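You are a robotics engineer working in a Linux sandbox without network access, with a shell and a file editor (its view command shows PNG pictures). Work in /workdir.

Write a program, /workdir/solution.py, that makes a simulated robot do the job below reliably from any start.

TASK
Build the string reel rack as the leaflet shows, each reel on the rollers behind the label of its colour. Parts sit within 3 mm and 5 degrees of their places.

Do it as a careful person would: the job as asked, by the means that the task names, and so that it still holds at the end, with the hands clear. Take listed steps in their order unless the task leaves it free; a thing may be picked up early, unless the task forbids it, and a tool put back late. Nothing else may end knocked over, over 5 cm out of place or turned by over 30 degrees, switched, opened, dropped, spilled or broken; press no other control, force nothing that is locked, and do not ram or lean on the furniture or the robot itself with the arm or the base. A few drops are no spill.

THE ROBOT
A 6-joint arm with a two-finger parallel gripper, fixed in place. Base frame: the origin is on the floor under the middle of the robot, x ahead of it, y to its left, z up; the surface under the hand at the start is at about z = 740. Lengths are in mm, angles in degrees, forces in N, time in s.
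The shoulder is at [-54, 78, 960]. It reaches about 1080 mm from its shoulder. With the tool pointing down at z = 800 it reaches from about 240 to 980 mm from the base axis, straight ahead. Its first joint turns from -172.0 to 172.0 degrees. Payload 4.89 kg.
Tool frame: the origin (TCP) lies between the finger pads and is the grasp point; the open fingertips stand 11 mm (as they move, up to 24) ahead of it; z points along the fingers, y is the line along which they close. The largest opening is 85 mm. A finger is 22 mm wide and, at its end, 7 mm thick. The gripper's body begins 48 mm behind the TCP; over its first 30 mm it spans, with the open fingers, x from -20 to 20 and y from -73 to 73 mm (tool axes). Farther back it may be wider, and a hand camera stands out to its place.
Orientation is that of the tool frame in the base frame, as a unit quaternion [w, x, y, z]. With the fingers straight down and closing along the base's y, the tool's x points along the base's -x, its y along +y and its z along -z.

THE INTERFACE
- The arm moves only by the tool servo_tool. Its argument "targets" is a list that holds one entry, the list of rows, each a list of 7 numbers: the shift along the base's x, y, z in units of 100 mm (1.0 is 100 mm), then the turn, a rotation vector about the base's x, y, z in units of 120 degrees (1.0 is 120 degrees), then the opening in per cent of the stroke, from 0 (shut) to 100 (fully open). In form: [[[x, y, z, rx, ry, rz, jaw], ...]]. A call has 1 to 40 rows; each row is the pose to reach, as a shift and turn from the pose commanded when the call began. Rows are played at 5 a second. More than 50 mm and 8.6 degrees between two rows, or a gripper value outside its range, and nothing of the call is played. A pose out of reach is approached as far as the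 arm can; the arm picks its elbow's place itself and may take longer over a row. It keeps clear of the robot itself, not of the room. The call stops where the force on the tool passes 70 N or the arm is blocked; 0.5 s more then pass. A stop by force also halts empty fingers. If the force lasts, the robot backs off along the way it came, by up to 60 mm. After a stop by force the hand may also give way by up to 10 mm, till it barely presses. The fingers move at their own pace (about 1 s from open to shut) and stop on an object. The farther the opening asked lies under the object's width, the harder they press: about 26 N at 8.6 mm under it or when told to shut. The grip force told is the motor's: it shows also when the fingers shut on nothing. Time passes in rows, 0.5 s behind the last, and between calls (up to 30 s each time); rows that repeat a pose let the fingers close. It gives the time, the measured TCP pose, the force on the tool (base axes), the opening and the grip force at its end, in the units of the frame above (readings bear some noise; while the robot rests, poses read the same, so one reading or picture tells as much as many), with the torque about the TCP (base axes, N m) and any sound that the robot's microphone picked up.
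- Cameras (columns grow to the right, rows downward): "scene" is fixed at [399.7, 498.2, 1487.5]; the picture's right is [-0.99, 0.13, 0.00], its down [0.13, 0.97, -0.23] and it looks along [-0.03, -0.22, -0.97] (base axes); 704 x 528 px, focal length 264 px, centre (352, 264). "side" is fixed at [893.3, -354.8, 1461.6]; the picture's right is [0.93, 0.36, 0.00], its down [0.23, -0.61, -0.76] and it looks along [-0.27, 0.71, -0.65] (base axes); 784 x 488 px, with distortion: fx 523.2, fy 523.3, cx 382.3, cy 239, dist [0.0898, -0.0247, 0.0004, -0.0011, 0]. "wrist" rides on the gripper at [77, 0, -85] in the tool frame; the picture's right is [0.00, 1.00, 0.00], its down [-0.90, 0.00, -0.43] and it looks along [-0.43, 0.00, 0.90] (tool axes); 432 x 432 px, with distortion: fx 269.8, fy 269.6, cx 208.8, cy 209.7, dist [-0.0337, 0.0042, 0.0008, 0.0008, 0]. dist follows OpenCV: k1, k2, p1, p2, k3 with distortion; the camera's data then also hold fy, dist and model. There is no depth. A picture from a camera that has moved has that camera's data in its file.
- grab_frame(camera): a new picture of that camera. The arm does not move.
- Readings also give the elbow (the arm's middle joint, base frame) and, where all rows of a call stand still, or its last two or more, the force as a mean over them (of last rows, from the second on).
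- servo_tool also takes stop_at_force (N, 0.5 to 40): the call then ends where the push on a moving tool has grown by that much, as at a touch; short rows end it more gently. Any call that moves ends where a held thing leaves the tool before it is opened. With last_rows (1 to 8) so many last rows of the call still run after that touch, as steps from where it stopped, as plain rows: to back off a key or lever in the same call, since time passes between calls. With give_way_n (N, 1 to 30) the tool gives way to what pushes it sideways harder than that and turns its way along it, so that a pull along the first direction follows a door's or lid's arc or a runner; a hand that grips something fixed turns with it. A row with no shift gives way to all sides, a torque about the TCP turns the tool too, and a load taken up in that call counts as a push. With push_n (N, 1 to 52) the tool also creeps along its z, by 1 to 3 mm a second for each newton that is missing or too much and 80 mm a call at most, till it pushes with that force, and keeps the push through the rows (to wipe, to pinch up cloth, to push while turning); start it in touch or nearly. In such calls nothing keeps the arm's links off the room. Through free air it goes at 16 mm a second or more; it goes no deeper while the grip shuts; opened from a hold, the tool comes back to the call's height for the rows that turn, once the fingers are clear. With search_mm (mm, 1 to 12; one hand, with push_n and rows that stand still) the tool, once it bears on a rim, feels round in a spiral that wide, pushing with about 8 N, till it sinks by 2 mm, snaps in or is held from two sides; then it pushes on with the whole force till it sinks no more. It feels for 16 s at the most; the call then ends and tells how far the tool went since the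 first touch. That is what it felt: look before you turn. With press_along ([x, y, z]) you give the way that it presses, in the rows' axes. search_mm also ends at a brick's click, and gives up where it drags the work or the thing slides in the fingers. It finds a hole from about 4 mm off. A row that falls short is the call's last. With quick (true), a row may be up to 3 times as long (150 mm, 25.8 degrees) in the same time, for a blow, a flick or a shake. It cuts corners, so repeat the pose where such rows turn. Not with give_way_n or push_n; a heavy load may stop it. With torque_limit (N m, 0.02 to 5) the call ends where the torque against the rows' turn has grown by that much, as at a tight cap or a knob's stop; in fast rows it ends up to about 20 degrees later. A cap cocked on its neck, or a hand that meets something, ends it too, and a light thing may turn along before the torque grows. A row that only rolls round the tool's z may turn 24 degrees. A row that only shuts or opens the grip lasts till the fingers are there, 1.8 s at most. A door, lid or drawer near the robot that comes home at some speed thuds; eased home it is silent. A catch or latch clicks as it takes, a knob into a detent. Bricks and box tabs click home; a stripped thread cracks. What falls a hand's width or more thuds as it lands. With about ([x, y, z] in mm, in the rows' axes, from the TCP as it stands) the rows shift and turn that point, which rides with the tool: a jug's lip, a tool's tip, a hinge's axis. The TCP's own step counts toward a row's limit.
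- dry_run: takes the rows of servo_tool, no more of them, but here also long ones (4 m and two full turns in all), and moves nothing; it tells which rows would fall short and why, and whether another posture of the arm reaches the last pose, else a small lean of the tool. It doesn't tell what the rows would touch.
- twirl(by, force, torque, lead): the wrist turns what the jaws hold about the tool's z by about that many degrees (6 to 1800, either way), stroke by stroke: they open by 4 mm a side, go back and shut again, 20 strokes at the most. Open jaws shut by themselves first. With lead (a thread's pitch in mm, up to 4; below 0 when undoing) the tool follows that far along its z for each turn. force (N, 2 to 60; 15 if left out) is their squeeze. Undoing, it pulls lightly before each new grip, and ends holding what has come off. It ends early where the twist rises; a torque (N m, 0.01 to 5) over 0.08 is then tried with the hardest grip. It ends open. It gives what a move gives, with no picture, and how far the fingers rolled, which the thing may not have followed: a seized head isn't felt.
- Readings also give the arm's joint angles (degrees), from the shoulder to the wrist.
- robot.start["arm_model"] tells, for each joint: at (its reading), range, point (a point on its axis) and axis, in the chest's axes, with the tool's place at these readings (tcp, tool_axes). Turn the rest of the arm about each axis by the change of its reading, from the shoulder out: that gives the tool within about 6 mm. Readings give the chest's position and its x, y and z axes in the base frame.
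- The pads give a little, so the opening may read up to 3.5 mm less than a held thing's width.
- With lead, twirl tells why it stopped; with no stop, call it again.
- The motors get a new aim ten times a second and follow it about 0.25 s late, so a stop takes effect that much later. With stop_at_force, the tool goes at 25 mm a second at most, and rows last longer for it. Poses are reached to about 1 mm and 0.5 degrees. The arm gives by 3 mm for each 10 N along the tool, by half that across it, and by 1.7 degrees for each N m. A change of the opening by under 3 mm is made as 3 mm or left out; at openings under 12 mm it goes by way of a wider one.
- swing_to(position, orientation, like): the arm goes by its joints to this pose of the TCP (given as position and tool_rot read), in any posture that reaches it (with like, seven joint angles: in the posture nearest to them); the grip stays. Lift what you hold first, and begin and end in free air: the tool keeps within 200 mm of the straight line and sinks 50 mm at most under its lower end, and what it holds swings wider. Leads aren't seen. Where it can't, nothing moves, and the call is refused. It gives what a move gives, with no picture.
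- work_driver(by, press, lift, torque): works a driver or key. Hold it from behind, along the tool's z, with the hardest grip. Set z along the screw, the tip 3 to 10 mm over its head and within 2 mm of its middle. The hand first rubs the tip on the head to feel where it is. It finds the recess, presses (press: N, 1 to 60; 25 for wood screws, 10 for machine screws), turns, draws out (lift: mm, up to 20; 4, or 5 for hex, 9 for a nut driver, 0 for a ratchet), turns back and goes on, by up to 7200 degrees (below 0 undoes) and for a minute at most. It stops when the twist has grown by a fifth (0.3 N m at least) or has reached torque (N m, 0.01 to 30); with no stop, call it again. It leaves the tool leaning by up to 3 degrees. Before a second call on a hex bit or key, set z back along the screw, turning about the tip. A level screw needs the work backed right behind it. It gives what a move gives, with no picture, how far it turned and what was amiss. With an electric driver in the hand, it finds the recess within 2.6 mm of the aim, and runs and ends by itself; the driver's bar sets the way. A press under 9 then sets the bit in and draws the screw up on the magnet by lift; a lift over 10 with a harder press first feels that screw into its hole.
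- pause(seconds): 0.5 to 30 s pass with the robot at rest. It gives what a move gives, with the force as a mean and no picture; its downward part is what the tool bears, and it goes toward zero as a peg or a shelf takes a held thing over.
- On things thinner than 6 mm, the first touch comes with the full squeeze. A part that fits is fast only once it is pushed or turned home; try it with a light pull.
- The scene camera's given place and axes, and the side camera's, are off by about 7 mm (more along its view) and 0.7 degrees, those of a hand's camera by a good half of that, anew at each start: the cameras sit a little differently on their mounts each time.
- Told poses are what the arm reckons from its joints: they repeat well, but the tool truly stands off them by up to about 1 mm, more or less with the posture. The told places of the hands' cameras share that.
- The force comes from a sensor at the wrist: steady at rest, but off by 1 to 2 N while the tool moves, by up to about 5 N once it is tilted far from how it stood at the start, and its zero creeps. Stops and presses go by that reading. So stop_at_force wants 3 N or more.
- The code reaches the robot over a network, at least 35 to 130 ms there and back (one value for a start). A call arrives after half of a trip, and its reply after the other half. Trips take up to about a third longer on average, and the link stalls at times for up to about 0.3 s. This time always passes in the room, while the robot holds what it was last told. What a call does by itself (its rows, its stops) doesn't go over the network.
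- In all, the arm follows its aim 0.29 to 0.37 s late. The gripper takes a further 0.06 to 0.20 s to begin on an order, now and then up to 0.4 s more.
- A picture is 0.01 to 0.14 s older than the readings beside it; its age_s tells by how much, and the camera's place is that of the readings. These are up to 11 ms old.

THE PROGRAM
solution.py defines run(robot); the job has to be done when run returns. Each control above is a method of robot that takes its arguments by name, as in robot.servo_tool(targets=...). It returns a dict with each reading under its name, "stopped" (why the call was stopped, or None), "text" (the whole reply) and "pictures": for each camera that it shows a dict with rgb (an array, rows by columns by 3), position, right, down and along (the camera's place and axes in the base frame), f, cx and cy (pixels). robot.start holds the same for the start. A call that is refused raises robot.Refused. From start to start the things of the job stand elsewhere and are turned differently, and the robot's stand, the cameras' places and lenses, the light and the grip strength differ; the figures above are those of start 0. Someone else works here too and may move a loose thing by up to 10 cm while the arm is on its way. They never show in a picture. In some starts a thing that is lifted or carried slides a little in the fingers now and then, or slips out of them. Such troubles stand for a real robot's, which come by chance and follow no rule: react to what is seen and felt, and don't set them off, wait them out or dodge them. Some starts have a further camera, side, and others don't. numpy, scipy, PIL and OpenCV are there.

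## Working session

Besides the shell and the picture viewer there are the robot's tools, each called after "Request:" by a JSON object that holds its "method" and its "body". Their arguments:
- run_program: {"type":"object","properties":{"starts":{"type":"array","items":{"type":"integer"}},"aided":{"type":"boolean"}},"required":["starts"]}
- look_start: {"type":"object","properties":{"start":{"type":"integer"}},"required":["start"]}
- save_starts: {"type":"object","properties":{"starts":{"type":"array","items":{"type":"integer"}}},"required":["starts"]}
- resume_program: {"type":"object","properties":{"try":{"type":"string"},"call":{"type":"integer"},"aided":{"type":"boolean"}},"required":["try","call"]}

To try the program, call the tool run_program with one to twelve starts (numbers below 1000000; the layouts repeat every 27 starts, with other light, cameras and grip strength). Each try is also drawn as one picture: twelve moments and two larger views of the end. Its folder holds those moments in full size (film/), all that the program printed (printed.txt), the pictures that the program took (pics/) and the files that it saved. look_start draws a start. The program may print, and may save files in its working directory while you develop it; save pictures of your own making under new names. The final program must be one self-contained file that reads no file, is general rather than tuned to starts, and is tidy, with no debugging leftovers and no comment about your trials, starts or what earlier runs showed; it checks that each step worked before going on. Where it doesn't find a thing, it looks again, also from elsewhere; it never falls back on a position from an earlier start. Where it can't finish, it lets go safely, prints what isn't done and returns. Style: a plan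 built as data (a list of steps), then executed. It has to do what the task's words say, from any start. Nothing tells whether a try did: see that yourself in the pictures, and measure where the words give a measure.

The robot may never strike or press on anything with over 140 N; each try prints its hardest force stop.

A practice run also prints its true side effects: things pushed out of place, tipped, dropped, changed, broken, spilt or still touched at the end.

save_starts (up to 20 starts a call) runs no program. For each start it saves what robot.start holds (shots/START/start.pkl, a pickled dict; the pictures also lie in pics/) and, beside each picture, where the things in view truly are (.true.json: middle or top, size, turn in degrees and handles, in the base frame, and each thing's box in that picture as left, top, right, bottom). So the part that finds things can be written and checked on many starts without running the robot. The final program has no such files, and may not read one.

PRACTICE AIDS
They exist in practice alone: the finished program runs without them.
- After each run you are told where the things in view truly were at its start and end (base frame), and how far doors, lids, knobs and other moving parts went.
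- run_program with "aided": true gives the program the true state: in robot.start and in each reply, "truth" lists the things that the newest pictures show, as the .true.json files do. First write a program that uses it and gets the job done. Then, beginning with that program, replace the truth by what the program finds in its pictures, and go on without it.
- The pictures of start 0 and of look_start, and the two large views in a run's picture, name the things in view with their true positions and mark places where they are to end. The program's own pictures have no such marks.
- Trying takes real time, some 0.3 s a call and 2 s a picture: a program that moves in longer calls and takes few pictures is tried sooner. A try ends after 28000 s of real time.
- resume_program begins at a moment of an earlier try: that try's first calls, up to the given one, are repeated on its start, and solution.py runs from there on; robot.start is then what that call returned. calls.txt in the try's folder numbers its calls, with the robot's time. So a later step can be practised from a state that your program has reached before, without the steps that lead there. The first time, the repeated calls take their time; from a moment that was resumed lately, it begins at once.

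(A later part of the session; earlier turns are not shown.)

```bash
cd /workdir; cat src/70_scout.py
```

```text
# ---------------------------------------------------------------- keeping track of things

SWEEP = ((-10, 780), (8, 760), (25, 640), (45, 560), (62, 640), (52, 760))     # bearing and distance
SWEEP_LEVEL = TABLE + 400
ROUND = ((-110, -5), (-20, -20), (70, 5))                                      # swing and pitch
FURTHER_PLACES = ((60, 800), (55, 500), (30, 500), (35, 800), (5, 850), (0, 550))
SEATED = 3.5


def on_table(direction, distance):
    return carry(turn(direction * Z), (distance, 0, TABLE))


class Scout:
    """Moves the hand about the things, looks at them, and knows where they are."""

    def __init__(self, robot):
        self.robot, self.arm, self.camera = robot, Arm(robot), Camera()
        self.things, self.base, self.room = [], None, None
        self.held = self.grip = self.in_hand = None
        self.plan, self.built, self.failed_grips = [], {}, []

    def besides(self, *things):
        return [thing for thing in self.things if thing is not self.held and thing not in things]

    def loose_parts(self):
        return [thing for thing in self.besides(*self.built.values()) if thing.kind in PARTS]

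    def bulk(self, opening=FULL_OPENING):
        """Points on the hand and on what it holds, in the tool frame."""
        if not self.held:
            return hand_shape(round(opening)).skin[::3]
        return np.vstack([hand_shape(self.grip.width).skin[::3], carry(self.in_hand, self.held.kind.shape.skin)])

    def space(self, points, poses, things):
        """The least distance of the things from the forearm and from these points of the tool frame."""
        forearm = np.vstack([self.arm.forearm(pose) for pose in poses])
        return min(clearance(swept(points, poses), things), clearance(forearm, things, 130) - FOREARM_RADIUS)

    def airy(self, bulk, poses):
        return swept(bulk, poses)[:, 2].min() > TABLE + 90 and self.space(bulk, poses, self.besides()) > 35

    def off_walls(self, pose, bulk, allowed=0.0):
        excess = self.room.excess(carry(pose, bulk))
        return pose_of(max(excess - allowed, 0) * self.room.inward(spot(pose))) @ pose

    def go(self, goal, jaw=None):
        """Rises as far as it takes, crosses over the things and comes straight down to the goal."""
        arm, bulk = self.arm, self.bulk(max(self.arm.opening, jaw or 0))
        for level in max(arm.aim[2, 3], goal[2, 3]) + np.arange(0, 500, 25):
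            up, down = arm.ascent(arm.aim, level), arm.ascent(goal, level)[::-1]
            across = arm.line(up[-1], down[0], 40)
            if self.airy(bulk, across):
                break
        if self.room:
            allowed = max(self.room.excess(swept(bulk, [up[-1], down[0]])), 0)
            across = [self.off_walls(pose, bulk, allowed) for pose in across]
        arm.move(*up[1:], *across, *down[1:], jaw=jaw, rest=2)

    def look(self):
        picture = self.robot.grab_frame(camera="wrist")["pictures"]["wrist"]
        view = View(picture, self.arm.pose, self.arm.opening, self.camera)
        if self.held:
            self.held.pose = view.tool @ self.in_hand
        record(self, view, picture)
        return view

    def look_at(self, point, swing, pitch, distance):
        """A view of the point, from as near to the wanted place as things and walls allow."""
        yaw, bulk = bearing(point) + swing, self.bulk()
        eye = point - distance * tool_pose(point, yaw, pitch + CAMERA_LEAN)[:3, 2]
        goal = tool_pose(eye, yaw, pitch) @ pose_of(-CAMERA_IN_TOOL)
        for _ in range(15):
            goal = self.arm.drawn_in(self.off_walls(self.off_walls(goal, bulk), bulk))
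            if self.airy(bulk, [goal]):
                break
            goal = shift(z=25) @ goal
        self.go(goal, None if self.held else FULL_OPENING)
        view = self.look()
        if self.held:
            view.free &= view.beside(self.held.kind.shape, self.held.pose, 12)
        return view

    def look_round(self, point):
        return [self.look_at(np.array([*point[:2], TABLE + 25]), swing, pitch, 300) for swing, pitch in ROUND]

    def search(self, name, views, read, hints=(), credible=CREDIBLE):
        """Reads a thing from the views, adding views from further places till the reading is credible."""
        reading = read(views)
        places = [reading.thing.centre] if reading.merit > credible / 2 else []
        places += [*hints, *(on_table(*place) for place in FURTHER_PLACES)]
        while reading.merit < credible:
            trace("missing", name, reading.merit)
            if not places:
                raise Setback(f"the {name} is not to be found")
            views += self.look_round(places.pop(0))
            reading = read(views[-9:])
        trace("found", name, reading.merit, reading.thing.centre, turn_vector(reading.thing.pose))
        return reading.thing

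    def move_base(self, pose):
        self.base.pose = pose
        for step, part in self.built.items():
            part.pose = pose @ step.seat

    def read_base(self, views):
        poses = [self.base.pose] if self.base else []
        best = Reading()
        for pose in itertools.chain(poses, likely_poses(BASE, views, [], [0 * X], BASE.floors, 5)):
            best = max(best, best_reading(BASE, pose, views, [Thing(step.kind, pose @ step.seat) for step in self.built]))
            if best.merit > 0.7:
                break
        return best

    def calibrate(self, views):
        """Corrects the camera's mount on the base, trying the base both ways round."""
        first_error, results = self.camera.error, []
        for pose in (self.base.pose, about(self.base.centre, turn(180 * Z)) @ self.base.pose):
            self.camera.error = first_error
            fit = fit_edges(Thing(BASE, pose), views, self.besides(self.base), pose, LEVEL, (8, 6, 4, 2.5, 1.5, 1.5), True)
            results.append((fit, self.camera.error))
        fit, self.camera.error = max(results, key=lambda result: result[0])
        trace("calibrated", [r[0].support for r in results], spot(self.camera.error), turn_vector(self.camera.error))
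        self.base.pose = fit.pose
        return fit.support

    def survey(self):
        """Finds the whole kit and calibrates the camera. Gives the colours of the labels."""
        views = []
        for direction, distance in SWEEP:
            self.go(self.arm.drawn_in(turn(direction * Z) @ tool_pose((distance, 0, SWEEP_LEVEL), 0, -8)), FULL_OPENING)
            views.append(self.look())
        self.camera.tint = table_tint(views)
        leaflet = find(LEAFLET, views, [])
        self.things = [leaflet.thing] if leaflet.merit > 0.2 else []
        self.room = Room(views, self.things)
        self.base = self.search(BASE.name, views, self.read_base, credible=0.25)
        self.calibrate(views)
        self.things = [self.base]
        self.note_tall_things(views)
        views += self.look_round(self.base.centre)
        views += [self.look_at(self.base.centre, swing, -10, 200) for swing in (90, -90)]
        if self.calibrate(views) < 0.6:
            raise Setback("the base is not seen clearly")
        self.things = [self.base]
        self.note_tall_things(views)
        self.complete(views)
        self.room = Room(views, self.things)
        return read_labels(self.base, views)

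    def note_tall_things(self, views):
        for kind in (LEAFLET, UPRIGHT, UPRIGHT, *REELS.values()):
            reading = find(kind, views, self.things)
            trace("tall", kind.name, reading.merit, reading.thing and reading.thing.centre)
            if reading.merit > CREDIBLE:
                self.things.append(reading.thing)
        self.room = Room(views, self.things)

    def complete(self, views, lost=()):
        """Searches for the parts that are missing, first where they were lost."""
        for kind, count in PARTS.items():
            guesses = [thing.pose for thing in lost if thing.kind is kind]
            hints = [spot(pose) for pose in guesses] + [thing.centre for thing in self.loose_parts() if thing.kind is kind][:1]
            guesses += [self.base.pose @ step.seat for step in self.plan if step.kind is kind and step not in self.built]
            for _ in range(count - sum(thing.kind is kind for thing in self.things)):
                read = functools.partial(find, kind, known=self.besides(), guesses=guesses)
                self.things.append(self.search(kind.name, views, read, hints))

    def is_seated(self, step, part, views):
        fit = fit_edges(part, views, self.besides(part), pose_of(part.centre), (1, 1, 1, 0.5, 0.5, 0.5), (3, 2, 1.5))
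        trace("seated?", step, fit.support, fit.samples, Thing(part.kind, fit.pose).misfit(self.base.pose @ step.seat))
        return fit.support > 0.45 and Thing(part.kind, fit.pose).misfit(self.base.pose @ step.seat) < SEATED

    def review(self, point, lost=()):
        """Looks round a point, and finds anew whatever is not where it was thought to be."""
        views, lost = self.look_round(point), list(lost)

        def in_sight(thing):
            return sum(view.shows(thing.core, self.besides(thing, self.base)).mean() > 0.5 for view in views) > 1

        if in_sight(self.base) or norm((self.base.centre - point)[:2]) < 150:
            self.move_base(self.search(BASE.name, views, self.read_base, [self.base.centre]).pose)
        for step, part in list(self.built.items()):
            if in_sight(part) and not self.is_seated(step, part, views):
                del self.built[step]
        for part in list(filter(in_sight, self.loose_parts())):
            reading = best_reading(part.kind, part.pose, views, self.besides(part))
            trace("reviewed", part.kind.name, reading.merit, reading.thing and reading.thing.centre - part.centre)
            if reading.merit > 0.6:
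                part.pose = reading.thing.pose
            else:
                self.things.remove(part)
                lost.append(part)
        self.complete(views, lost)
        for step, part in itertools.product(self.plan, self.loose_parts()):
            if part.kind is step.kind and part.misfit(self.base.pose @ step.seat) < SEATED:
                self.built[step] = part
```

```bash
cd /workdir; cat src/80_build.py; cat dev/hooks.py
```

```text
# ---------------------------------------------------------------- building

SLIDES = sorted(range(-4, 31, 2), key=abs)
OFFSETS = [0 * X] * 2 + [carry(turn(angle * Z), radius * X) for radius in (1.2, 2.4) for angle in (0, 120, 240, 60, 180, 300)]
TRIES = 8


class Builder(Scout):
    """Picks parts up and sets them into the rack."""

    def crowding(self, points, tool, things, ample=8.0):
        """The cost of coming straight down to a pose close to things or walls; endless for a collision."""
        way = [self.arm.drawn_in(shift(z=z) @ tool) for z in (0, 15, 40, 70, 100, 140, 180)]
        excess = self.room.excess(carry(tool, points))
        space = self.space(points, way, things) if excess < 90 and self.space(points, way[:1], things) > 0 else 0
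        return 30 * (max(ample - space, 0) / ample) ** 2 + (max(excess, 0) / 15) ** 2 if space > 0 else np.inf

    def awkwardness(self, tool, lift):
        """How little the arm likes to work at a pose; endless if it cannot."""
        if angle_between(tool[:3, 2], -Z) > 64 or not (self.arm.reaches(tool) and self.arm.reaches(shift(z=lift) @ tool)):
            return np.inf
        return abs(self.arm.posture(tool)[2]) / 90

    def choose_grip(self, parts):
        """The part that is easiest to take and the grip for it, or None."""
        def further_cost(choice):
            part, grip = choice
            tool, hand = part.pose @ grip.tool, hand_shape(grip.opening).skin
            floor = TABLE + 8 * (part.skin[:, 2].min() > TABLE + 5)
            cost = self.awkwardness(tool, part.kind.lift)
            if cost == np.inf or not clears_floor(hand, tool, floor):
                return np.inf
            if clearance(swept(hand, [shift(z=z) @ tool for z in (0, 10, 20)]), [part], 5) < 1.2:
                return np.inf
            cost += sum(12 * np.exp(-norm(spot(failed) - spot(tool)) / 8) for failed in self.failed_grips)
            return cost + self.crowding(hand, tool, self.besides(part))

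        choices = [(grip.dislike, (part, grip)) for part in parts for grip in grips_on(part)]
        return next(cheapest_first(choices, further_cost), None)

    def see_closely(self, part, least):
        """Corrects the pose of the part below the hand."""
        view = self.look()
        fit = max(fit_edges(Thing(part.kind, pose_of(nudge) @ part.pose), [view], self.besides(part),
                            pose_of(part.centre), (3, 3, 0.1, 0.03, 0.03, 2)) for nudge in (0 * X, 3 * X, -3 * X, 3 * Y, -3 * Y))
        trace("fit part", fit.support, fit.samples, spot(inv(part.pose) @ fit.pose), turn_vector(inv(part.pose) @ fit.pose))
        if fit.support < least:
            raise Setback(f"the {part.kind.name} is not where it was")
        part.pose = fit.pose

    def pick(self, part, grip, least):
        arm, kind = self.arm, part.kind
        trace("grip", kind.name, part.centre, spot(grip.tool), "lean", angle_between((part.pose @ grip.tool)[:3, 2], -Z), grip.opening, grip.then_up)
        self.go(arm.drawn_in(shift(z=65) @ part.pose @ grip.tool), grip.opening)
        self.see_closely(part, least)
        tool = part.pose @ grip.tool
        arm.move(arm.drawn_in(shift(z=50) @ tool))
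        arm.move(tool, step=5, touch=5)
        if arm.pose[2, 3] - tool[2, 3] > 3.5:
            self.failed_grips.append(tool)
            raise Setback(f"the fingers met something beside the {kind.name}")
        arm.set_jaw(0)
        trace("gripped", arm.opening, arm.force, spot(inv(arm.pose) @ tool))
        if not -4 < arm.opening - grip.width < 6:
            arm.set_jaw(grip.opening)
            self.failed_grips.append(tool)
            raise Setback(f"the fingers missed the {kind.name}")
        miss = inv(arm.pose) @ tool
        self.held, self.grip = part, grip
        self.in_hand = pose_of(spot(miss) * (1, 0, 1)) @ turn(turn_vector(miss) * Y) @ grip.in_hand
        arm.move(shift(z=kind.lift) @ arm.aim, step=12)
        if grip.then_up is None and arm.opening > grip.width + 2:
            self.grip = replace(grip, then_up=part.pose[2, :3])

    def holds(self):
        return self.arm.opening > self.grip.width - 6

    def see_held(self, view):
        """Finds how the held part has slid or swung in the fingers. Tells whether it is seen there."""
        if not self.holds():
            raise Setback(f"the {self.held.kind.name} slipped out")
        part, pads = self.held, view.tool @ shift(z=fingertip(self.grip.width) - 8)
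        along = 0.1 if part.kind is UPRIGHT else 1

        def fit_from(pose, swing, doubt):
            fit = fit_edges(Thing(part.kind, pose), [view], self.besides(), pads, (along, 0.2, 1, 0.2, swing, 0.2), (4, 2.5, 1.5))
            return replace(fit, support=fit.support - doubt)

        swing = 0.5 if part.kind is UPRIGHT or self.grip.then_up is not None else 0.03
        fit = max(fit_from(shift(z=-slide) @ part.pose, swing, abs(slide) / 600) for slide in SLIDES)
        if part.kind.spin_axis != 1:
            fit = max(fit, *(fit_from(pads @ turn(angle * Y) @ inv(pads) @ pose, 2, 0.06)
                             for angle in (-9, -6, -4, -2, 2, 4, 6, 9) for pose in (part.pose, fit.pose)))
        d = inv(pads) @ fit.pose @ inv(part.pose) @ pads
        trace("fit held", fit.support, fit.samples, spot(d), turn_vector(d), "centre", carry(inv(view.tool) @ fit.pose, part.kind.shape.centre))
        if fit.support > 0.35:
            part.pose, self.in_hand = fit.pose, inv(view.tool) @ fit.pose
        return fit.support > 0.35

    def see_base(self, view):
        base = self.base
        fit = fit_edges(base, [view], self.besides(base) + [self.held], base.pose, (3, 3, 0.1, 0.01, 0.01, 2))
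        trace("fit base", fit.support, fit.samples, spot(inv(base.pose) @ fit.pose), turn_vector(inv(base.pose) @ fit.pose))
        if fit.support < 0.55:
            raise Setback("the base is not where it was")
        self.move_base(fit.pose)

    def choose_target(self, step):
        """Of the part's poses that all fill the seat, the one that suits the hand best."""
        kind, choices = step.kind, []
        for like in kind.likenesses(3):
            tool = self.base.pose @ step.seat @ like @ inv(self.in_hand)
            dislike = angle_between(tool[:3, 2], -Z) / 5 + self.awkwardness(tool, kind.engage + 30)
            if kind is UPRIGHT:
                dislike += (angle_between(tool[:3, 0], self.base.pose[:3, :3] @ spot(step.seat)) / 50) ** 2
            choices.append((dislike, (tool, step.seat @ like)))
        hand = hand_shape(kind.width + 8).skin
        for _, target in cheapest_first(choices, lambda choice: self.crowding(hand, choice[0], self.besides())):
            return target
        return None

    def insert(self, step):
        """Brings the held part into its seat, aiming anew each time it lands on a rim. Tells whether it is in."""
        arm, kind, target = self.arm, step.kind, self.choose_target(step)
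        if target is None:
            return False
        snug = kind in (DIVIDER, UPRIGHT, BAR)

        def goal(height=0.0):
            return shift(z=height) @ self.base.pose @ target @ inv(self.in_hand)

        def sight():
            view = self.look()
            seen = self.see_held(view)
            self.see_base(view)
            return seen

        rack_top = max(thing.skin[:, 2].max() for thing in (self.base, *self.built.values()))
        over_rack = rack_top + 20 - carry(self.base.pose @ target, kind.shape.skin)[:, 2].min()
        self.go(arm.drawn_in(goal(over_rack)))
        if not sight():
            return False
        arm.move(arm.drawn_in(goal(over_rack)))
        for attempt, offset in enumerate(OFFSETS):
            arm.move(goal(kind.engage + 20), step=8 if attempt else 30, rest=1)
            if attempt or over_rack > kind.engage + 70:
                sight()
            aside = pose_of(offset + stage_offset(step, attempt))
            arm.settle(aside @ goal(kind.engage + 5), carry(self.in_hand, kind.ends), 0.35 if snug else 0.7)
            before = spot(arm.pose) - spot(goal())
            touched = arm.move(aside @ goal(-12), step=2.5, touch=10 if snug else 5)
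            height = arm.pose[2, 3] - goal()[2, 3]
            trace("inserted", kind.name, attempt, touched, "before", before @ arm.pose[:3, :3], "after", (spot(arm.pose) - spot(goal())) @ arm.pose[:3, :3], arm.force)
            if touched and height > kind.engage / 5 and self.see_held(self.look()):
                height = max((carry(self.held.pose, kind.ends) - carry(self.base.pose @ target, kind.ends))[:, 2])
                trace("height", height)
            if touched and height <= kind.engage / 5:
                return True
            arm.move(shift(z=goal(kind.engage + 12)[2, 3] - arm.aim[2, 3]) @ arm.aim, step=4)
        return False

    def let_go(self, gap):
        arm = self.arm
        self.held.pose = arm.pose @ self.in_hand
        arm.set_jaw(self.grip.width + gap)
        self.held = None
        arm.move(arm.drawn_in(shift(z=70) @ arm.aim), step=15, rest=1)

    def choose_resting_place(self, resting):
        """A place and a yaw at which the held part can be set on bare table and taken again."""
        part, bulk = self.held, self.bulk()

        def further_cost(choice):
            tool = resting(*choice)
            margin = self.room.margins(carry(tool @ self.in_hand, part.kind.shape.core)).min()
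            cost = self.awkwardness(tool, 70) + max(50 - margin, 0) / 5 if margin > 20 else np.inf
            return cost + self.crowding(bulk, tool, self.besides(), ample=50) if cost < np.inf else cost

        choices = [(abs(norm(place[:2]) - 650) / 40 + norm(place - spot(self.arm.pose)) / 150, (place, yaw))
                   for place in self.room.bare_spots for yaw in range(0, 360, 20)]
        for choice in itertools.islice(cheapest_first(choices, further_cost), 40):
            if self.choose_grip([Thing(part.kind, resting(*choice) @ self.in_hand)]):
                return choice
        raise Setback(f"there is no room to set the {part.kind.name} down")

    def set_aside(self):
        """Sets the held part down on bare table, turned as its grip intends."""
        arm, part = self.arm, self.held
        up = part.pose[2, :3] if self.grip.then_up is None else self.grip.then_up

        def resting(place, yaw):
            tool = turn(yaw * Z) @ aligning((DOWN @ self.in_hand)[:3, :3] @ up, Z) @ DOWN
            lying = Thing(part.kind, tool @ self.in_hand)
            return pose_of(place - (*lying.centre[:2], lying.skin[:, 2].min())) @ tool

        self.see_held(self.look())
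        choice = self.choose_resting_place(resting)
        trace("set aside", *choice)
        self.go(shift(z=45) @ resting(*choice))
        self.see_held(self.look())
        arm.move(shift(z=35) @ resting(*choice))
        arm.move(shift(z=-12) @ resting(*choice), step=2.5, touch=4)
        self.let_go(14)

    def carry_out(self, step, first_try):
        """One go at a step. A part that lies badly, or is in the way, is only set down anew."""
        if not self.held:
            parts = [part for part in self.loose_parts() if part.kind is step.kind]
            neighbours = [other for other in self.loose_parts() if other not in parts and clearance(other.skin, parts) < 40]
            choice = self.choose_grip(parts) or self.choose_grip(neighbours)
            if not choice:
                raise Setback(f"there is no room to grip the {step.kind.name}")
            self.pick(*choice, least=0.55 if first_try else 0.4)
        part = self.held
        if part.kind is step.kind and self.grip.then_up is None and self.insert(step):
            self.let_go(8)
            part.pose = self.base.pose @ step.seat
            self.built[step] = part
            if not self.is_seated(step, part, [self.look()]):
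                self.review(self.base.centre)
        else:
            self.set_aside()
            self.review(part.centre)

    def recover(self):
        """Gets clear of the things after a setback, and looks at what has become of them."""
        arm, lost = self.arm, []
        if self.held:
            arm.set_jaw(0)
            self.held.pose = arm.pose @ self.in_hand
            if not self.holds():
                lost = [self.held]
                self.let_go(8)
                self.things.remove(lost[0])
        else:
            arm.move(arm.drawn_in(shift(z=70) @ arm.aim), step=15)
        self.review(spot(arm.pose), lost)

    def undone(self):
        return [step for step in self.plan if step not in self.built]

    def execute(self, plan):
        self.plan, tries = plan, dict.fromkeys(plan, 0)
        while self.undone():
            step = self.undone()[0]
            tries[step] += 1
            trace("== step", step, tries[step])
            if tries[step] > TRIES:
                raise Setback(f"too many tries at: {step}")
            try:
                self.carry_out(step, tries[step] == 1)
                if not self.undone():
                    self.review(self.base.centre)
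            except Setback as setback:
                print(f"{step}: {setback}")
                self.recover()

    def withdraw(self):
        """Sets down what is still held and takes the hand clear of the work."""
        arm = self.arm
        if self.held:
            try:
                self.set_aside()
            except Setback:
                arm.move(shift(z=TABLE - arm.aim[2, 3]) @ arm.aim, step=5, touch=4)
                self.let_go(14)
        self.go(turn(np.clip(bearing(spot(arm.aim)), 0, 50) * Z) @ tool_pose((480, 0, SWEEP_LEVEL), 0))


@dataclass(eq=False)
class Step:
    kind: Kind
    seat: np.ndarray            # the part's pose on the base
    where: str

    def __str__(self):
        return f"{self.kind.name} {self.where}"


def make_plan(label_colours):
    """The leaflet's steps, in its order."""
    across = turn(90 * Z)
    return [*(Step(DIVIDER, shift(x, 0, DIVIDER_TOP - 30) @ across, f"into slot {n}") for n, x in enumerate(SLOTS, 1)),
            *(Step(ROLLER, shift(0, y, ROLLER_LEVEL), f"into the {row} notches") for row, y in zip(("front", "rear"), NOTCHES)),
            *(Step(REELS[colour], shift(x, 0, REEL_LEVEL) @ across, "behind its label") for colour, x in zip(label_colours, BAYS)),
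            *(Step(UPRIGHT, shift(x), f"onto pin {n}") for n, x in enumerate(PINS, 1)),
            Step(BAR, shift(z=SHOULDER + 7), "onto the uprights")]


def run(robot):
    builder = Builder(robot)
    try:
        builder.execute(make_plan(builder.survey()))
        print("The rack is built.")
    except Setback as setback:
        print(f"Giving up, as {setback}. Not done: {', '.join(map(str, builder.undone())) or 'the whole rack'}.")
    try:
        builder.withdraw()
    except Setback as setback:
        print(f"The hand could not be taken clear: {setback}")


# ================= development hooks
import pickle as _pickle, time as _time, traceback as _tb
np.set_printoptions(suppress=True, precision=2, linewidth=200)
_LOG = {"views": [], "calls": []}
_OUT = []
_STATE = {}

def trace(*a):
    _OUT.append(f"[{len(_LOG['calls'])}] " + " ".join(str(round(float(x), 2) if isinstance(x, (float, np.floating)) else np.array(x) if isinstance(x, list) and x and isinstance(x[0], np.floating) else x) for x in a))

def _flush():
    if _STATE.get("b") is not None and _LOG["views"] and "after" not in _LOG["views"][-1]:
        b = _STATE["b"]
        _LOG["views"][-1]["after"] = [(t.kind.name, t.pose.copy(), t in b.built.values(), t is b.held) for t in b.things]

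def record(b, view, picture):
    _STATE["b"] = b
    _LOG["views"].append(dict(picture={k: v for k, v in picture.items() if k != "rgb"}, png=cv2.imencode(".png", np.asarray(picture["rgb"]))[1],
        tool=view.tool, opening=b.arm.opening, call=len(_LOG["calls"]), truth=b.robot.truth,
        before=[(t.kind.name, t.pose.copy(), t in b.built.values(), t is b.held) for t in b.things]))
    trace("view", len(_LOG["views"]) - 1)

def truth_thing(t):
    n, c, yaw = t["name"], np.array(t["centre"]), t.get("yaw", 0)
    P = lambda a: pose_of(c) @ turn((yaw + a) * Z)
    if n == "reel rack base": return Thing(BASE, P(0) @ shift(0, 11, -1))
    if n == "black divider": return Thing(DIVIDER, P(90) @ turn(t["tilt"] * X))
    if n == "steel roller": return Thing(ROLLER, P(90))
    if n == "yellow upright": return Thing(UPRIGHT, P(0) @ shift(z=-93))
    if n == "wooden top bar": return Thing(BAR, P(0) @ turn(t["tilt"] * X))
    if n == "reel rack leaflet": return Thing(LEAFLET, P(0) @ shift(z=-133))
    if "string reel" in n: return Thing(REELS[n.split()[0]], P(0))

def truth_things(robot):
    return [x for x in map(truth_thing, robot.truth) if x]

def stage_offset(step, attempt): return 0 * X

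class _Robot:
    def __init__(s, r):
        s.r, s.start, s.Refused, s.truth = r, r.start, r.Refused, r.start.get("truth")
    def __getattr__(s, name):
        def call(**kw):
            _flush()
            r = getattr(s.r, name)(**kw)
            old, s.truth = s.truth, r.get("truth", s.truth)
            _LOG["calls"].append((name, kw, {k: v for k, v in r.items() if k not in ("pictures", "wrist", "scene", "side")}))
            extra = [l for l in r["text"].split("\n") if l.split(":")[0] not in ("time_s", "position", "tool_rot", "wrist_force", "ft_torque", "grip_width", "grasp_force", "joint angles", "elbow", "chest position", "chest axes", "taken", "truth", "mean force") and not l.startswith("joints allow")]
            if extra: trace("TEXT", extra)
            if old and s.truth and "position" in r:
                for t in s.truth:
                    if all(o["name"] != t["name"] or norm(np.subtract(o["centre"], t["centre"])) > 1.8 for o in old) and any(o["name"] == t["name"] for o in old):
                        w, x, y, z = r["tool_rot"]
                        rel = Rotation.from_quat([x, y, z, w]).inv().apply(np.subtract(t["centre"], r["position"]))
                        trace("   true", t["name"], t["centre"], t.get("yaw"), t.get("tilt"), "in tool", rel.round(1), "w", r["grip_width"])
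            return r
        return call

_run = run
_print = print
def print(*a):
    trace("PRINT", *a); _print(*a)

def run(robot):
    t0 = _time.time(); r = _Robot(robot)
    try:
        _run(r)
    except Exception:
        _print(_tb.format_exc()); trace(_tb.format_exc())
    finally:
        _flush()
        if _STATE.get("b") is not None: _LOG["mount"] = _STATE["b"].camera.error
        _LOG["start"] = {k: v for k, v in robot.start.items() if k not in ("scene", "side", "wrist", "pictures")}
        _LOG["start"]["pictures"] = {"wrist": robot.start["pictures"]["wrist"]} if "wrist" in robot.start["pictures"] else {}
        _pickle.dump(_LOG, open("log.pkl", "wb")); open("trace.txt", "w").write("\n".join(_OUT) + "\n")
        _print("real", round(_time.time() - t0), "cpu", round(_time.process_time()))
```

```bash
cd /workdir/dev; cat fake.py tab2.py rp.py show.py tf.py; ls ../shots | head -40
```

```text
import pickle,sys,json,numpy as np
from sol import *
import sol
from tab2 import truth
class Fake:
    Refused=KeyError
    def __init__(s,n):
        s.start=pickle.load(open(f'/workdir/shots/{n}/start.pkl','rb')); s.start['truth']=truth(n)
if __name__=='__main__':
  for n in range(27):
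    r=sol._Robot(Fake(n)); b=Builder(r); b.things=truth_things(r); b.base=[t for t in b.things if t.kind is BASE][0]
    if n==0: sol._print(b.arm.span,b.arm.side_offset,b.arm.wrist_offset,b.arm.tool_length,b.arm.posture(b.arm.pose))
    out=[]
    for kind,seat in PLAN:
        try:
            part,grip,op=b.plan_grip([t for t in b.things if t.kind is kind and t.seat is None]); a=sol._OUT[-1].split()[2:]
            b.held,b.in_hand=part,inv(grip); t=b.plan_placing(seat); c=sol._OUT[-1].split()[2:]
            b.held=None; part.seat=seat; part.pose=b.base.pose@seat
            out.append(f"{kind.name[0]}:{a[0]}/{float(a[1]):.0f},{c[0]}/{float(c[1]):.0f}")
        except Setback as e: out.append(str(e))
    sol._print(n,*out)
import json,pickle,numpy as np
def truth(s):
    T={}
    for c in ['scene','side','wrist']:
        try: t=json.load(open(f'/workdir/shots/{s}/pics/000_{c}.true.json'))['things']
        except: continue
        for x in t: T.setdefault((x['name'],tuple(x['centre'])),x)
    return [T[k] for k in sorted(T)]
if __name__=='__main__':
  for s in range(27):
    out=[]
    for x in truth(s):
        n={'black divider':'D','orange string reel':'O','purple string reel':'P','teal string reel':'T','rack parts board':'pb','reel board':'rb','reel rack base':'BASE','steel roller':'R','wooden top bar':'bar','yellow upright':'U'}.get(x['name'],x['name'])
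        if n in('rb','T'):continue
        c=x['centre']
        out.append(f"{n}({c[0]:.0f},{c[1]:.0f}"+(f",{c[2]:.0f}" if n in('D','bar') else '')+(f";{x['yaw']:.0f}" if n not in 'UO' else '')+")")
    print(s,' '.join(out))
import sys,pickle,cv2,numpy as np
sys.path.insert(0,'/workdir/dev')
import sol
from sol import *
print=sol._print
from mont import mont
KINDS={k.name:k for k in [BASE,LEAFLET,*PARTS]}
def load(run):
    import glob
    L=pickle.load(open(glob.glob(f'/workdir/runs/{run}*/log.pkl')[0],'rb'))
    m=Camera(); m.error=L.get('mount',np.eye(4)).copy(); L['m']=m
    return L
def view(L,i):
    v=L['views'][i]; p=dict(v['picture']); p['rgb']=cv2.imdecode(v['png'],1)
    return View(p,v['tool'],v['opening'],L['m'])
def things(L,i,key='after'):
    v=L['views'][i]; out=[]
    for n,p,s,h in v.get(key,v['before']):
        t=Thing(KINDS[n],p.copy()); t.seated=s; t.held=h; out.append(t)
    return out
def true_things(L,i):
    return [x for x in map(sol.truth_thing,L['views'][i]['truth']) if x]
def overlay(v,ts,scale=3,box=None,gain=1.0):
    im=cv2.resize((255*(v.rgb/255)**(1/gain)).astype(np.uint8),None,fx=scale,fy=scale,interpolation=cv2.INTER_CUBIC)
    for t in ts:
        m=match_edges(v,t,[o for o in ts if o is not t],2.5)
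        if not len(m.points): continue
        for p,q,f in zip(v.project(carry(t.pose,m.points)),m.pixels,m.found):
            P=tuple(int(x) for x in np.round(((p+.5)*scale-.5)*16)); Q=tuple(int(x) for x in np.round(((q+.5)*scale-.5)*16))
            cv2.circle(im,P,16,(255,0,0) if f else (255,0,255),-1,cv2.LINE_AA,4)
            if f: cv2.circle(im,Q,12,(0,255,0),-1,cv2.LINE_AA,4)
    if box: im=im[int(box[1]*scale):int(box[3]*scale),int(box[0]*scale):int(box[2]*scale)]
    return im
def save(im,name='a'): cv2.imwrite(f'/workdir/dev/{name}.png',im[...,::-1])
from rp import *
# show.py scale cols run:ids ...
ims=[];tags=[]
for a in sys.argv[3:]:
    r,ids=a.split(':'); L=load(r)
    for part in ids.split(','):
        lo,_,hi=part.partition('-')
        for i in range(int(lo),min(int(hi or lo)+1,len(L['views']))):
            ims.append(cv2.imdecode(L['views'][i]['png'],1)); tags.append(f'{r} {i}')
mont(ims,int(sys.argv[2]),float(sys.argv[1]),'/workdir/dev/a.png',tags)
from rp import *
import glob,time
cv2.setNumThreads(1)
runs=[r.split('/')[-1] for r in sorted(sum([glob.glob(f'../runs/{a}*') for a in sys.argv[1:]],[]))]
def one(r):
    out=[]; L=load(r); vs=[view(L,i) for i in range(8)]; cam=L['m']; old=cam.error.copy(); cam.error=np.eye(4); cam.tint=table_tint(vs[:5])
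    T=[t for i in range(8) for t in true_things(L,i)]
    known=[]
    for k,n in KIT.items():
        t0=time.time()
        f=find(k,n,vs[:5] if k is BASE else vs,known,0.15 if k is BASE else 0.35)
        if k is BASE and f:
            fit=fit_edges(f,vs,[],f[0].pose,(8,8,1e-3,1e-3,1e-3,3),(8,6,4,2.5,1.5,1.5),calibrate=True); f[0].pose=fit.motion@f[0].pose
            out.append(f'{r} cal {fit.support:.2f}')
        known+=f
        if len(f)<n: out.append(f'   MISSING {k.name}')
        for t in f:
            c=min([x for x in T if x.kind is k],key=lambda x:norm(x.centre-t.centre)); a=min(norm(turn_vector(inv(c.pose)@t.pose@l)) for l in k.likenesses(1))
            if norm(t.centre-c.centre)>4 or a>3 or t.dbg[3]<0.5: out.append(f'   {k.name} {t.centre-c.centre} {a:.1f} {np.array(t.dbg)} {time.time()-t0:.1f}s')
    return '\n'.join(out)
from multiprocessing import Pool
with Pool(2) as p:
    for o in p.imap(one,runs): print(o)
0
1
10
11
12
13
14
15
16
17
18
19
2
20
21
22
23
24
25
26
3
4
5
6
7
8
9
```

Request:
{"method": "run_program", "body": {"starts": [0], "aided": true}}

```text
start 0: the program ran to its end; ended at 700 s after 381 calls; force stops 0; side effects: none; picture: runs/011_start0/film.png
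truly, at the start (base frame, mm): reel rack base middle [667.0, 343.0, 763.0], turned -48.0 degrees; black divider middle [405.0, 644.0, 778.0], turned 76.0 degrees; black divider middle [381.0, 744.0, 770.0], turned 128.0 degrees; black divider middle [502.0, 655.0, 778.0], turned 36.0 degrees; black divider middle [600.0, 666.0, 770.0], turned 20.0 degrees; steel roller middle [339.0, 453.0, 758.0], turned -135.0 degrees; yellow upright middle [545.0, 499.0, 841.0], turned -45.0 degrees; steel roller middle [378.0, 491.0, 758.0], turned -135.0 degrees; yellow upright middle [595.0, 548.0, 841.0], turned -45.0 degrees; wooden top bar middle [419.0, 532.0, 763.0], turned -45.0 degrees; teal string reel middle [867.0, 132.0, 808.0], turned -135.0 degrees; orange string reel middle [916.0, 82.0, 808.0], turned -135.0 degrees; purple string reel middle [820.0, 184.0, 808.0], turned -135.0 degrees; rack parts board middle [430.0, 543.0, 754.0], turned -45.0 degrees
truly, at the end (base frame, mm): reel rack base middle [667.0, 343.0, 763.0], turned -48.0 degrees; black divider middle [657.0, 371.0, 780.0], turned 132.0 degrees; black divider middle [620.0, 410.0, 780.0], turned 132.0 degrees; black divider middle [729.0, 291.0, 780.0], turned -48.0 degrees; black divider middle [693.0, 331.0, 780.0], turned -48.0 degrees; steel roller middle [649.0, 326.0, 800.0], turned -138.0 degrees; yellow upright middle [629.0, 150.0, 833.0], turned -81.0 degrees; steel roller middle [701.0, 374.0, 800.0], turned -138.0 degrees; yellow upright middle [597.0, 437.0, 855.0], turned -116.0 degrees; wooden top bar middle [419.0, 532.0, 763.0], turned -45.0 degrees; teal string reel middle [638.0, 391.0, 856.0], turned -138.0 degrees; orange string reel middle [675.0, 351.0, 855.0], turned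 -138.0 degrees; purple string reel middle [711.0, 311.0, 855.0], turned -138.0 degrees
divider into slot 4: there is no room to grip the divider
divider into slot 4: there is no room to grip the divider
divider into slot 4: there is no room to grip the divider
divider into slot 4: there is no room to grip the divider
divider into slot 4: there is no room to grip the divider
divider into slot 4: there is no room to grip the divider
divider into slot 4: there is no room to grip the divider
Giving up, as too many tries at: divider into slot 4. Not done: divider into slot 4, upright onto pin 2, top bar onto the uprights.
real 1332 cpu 98
```

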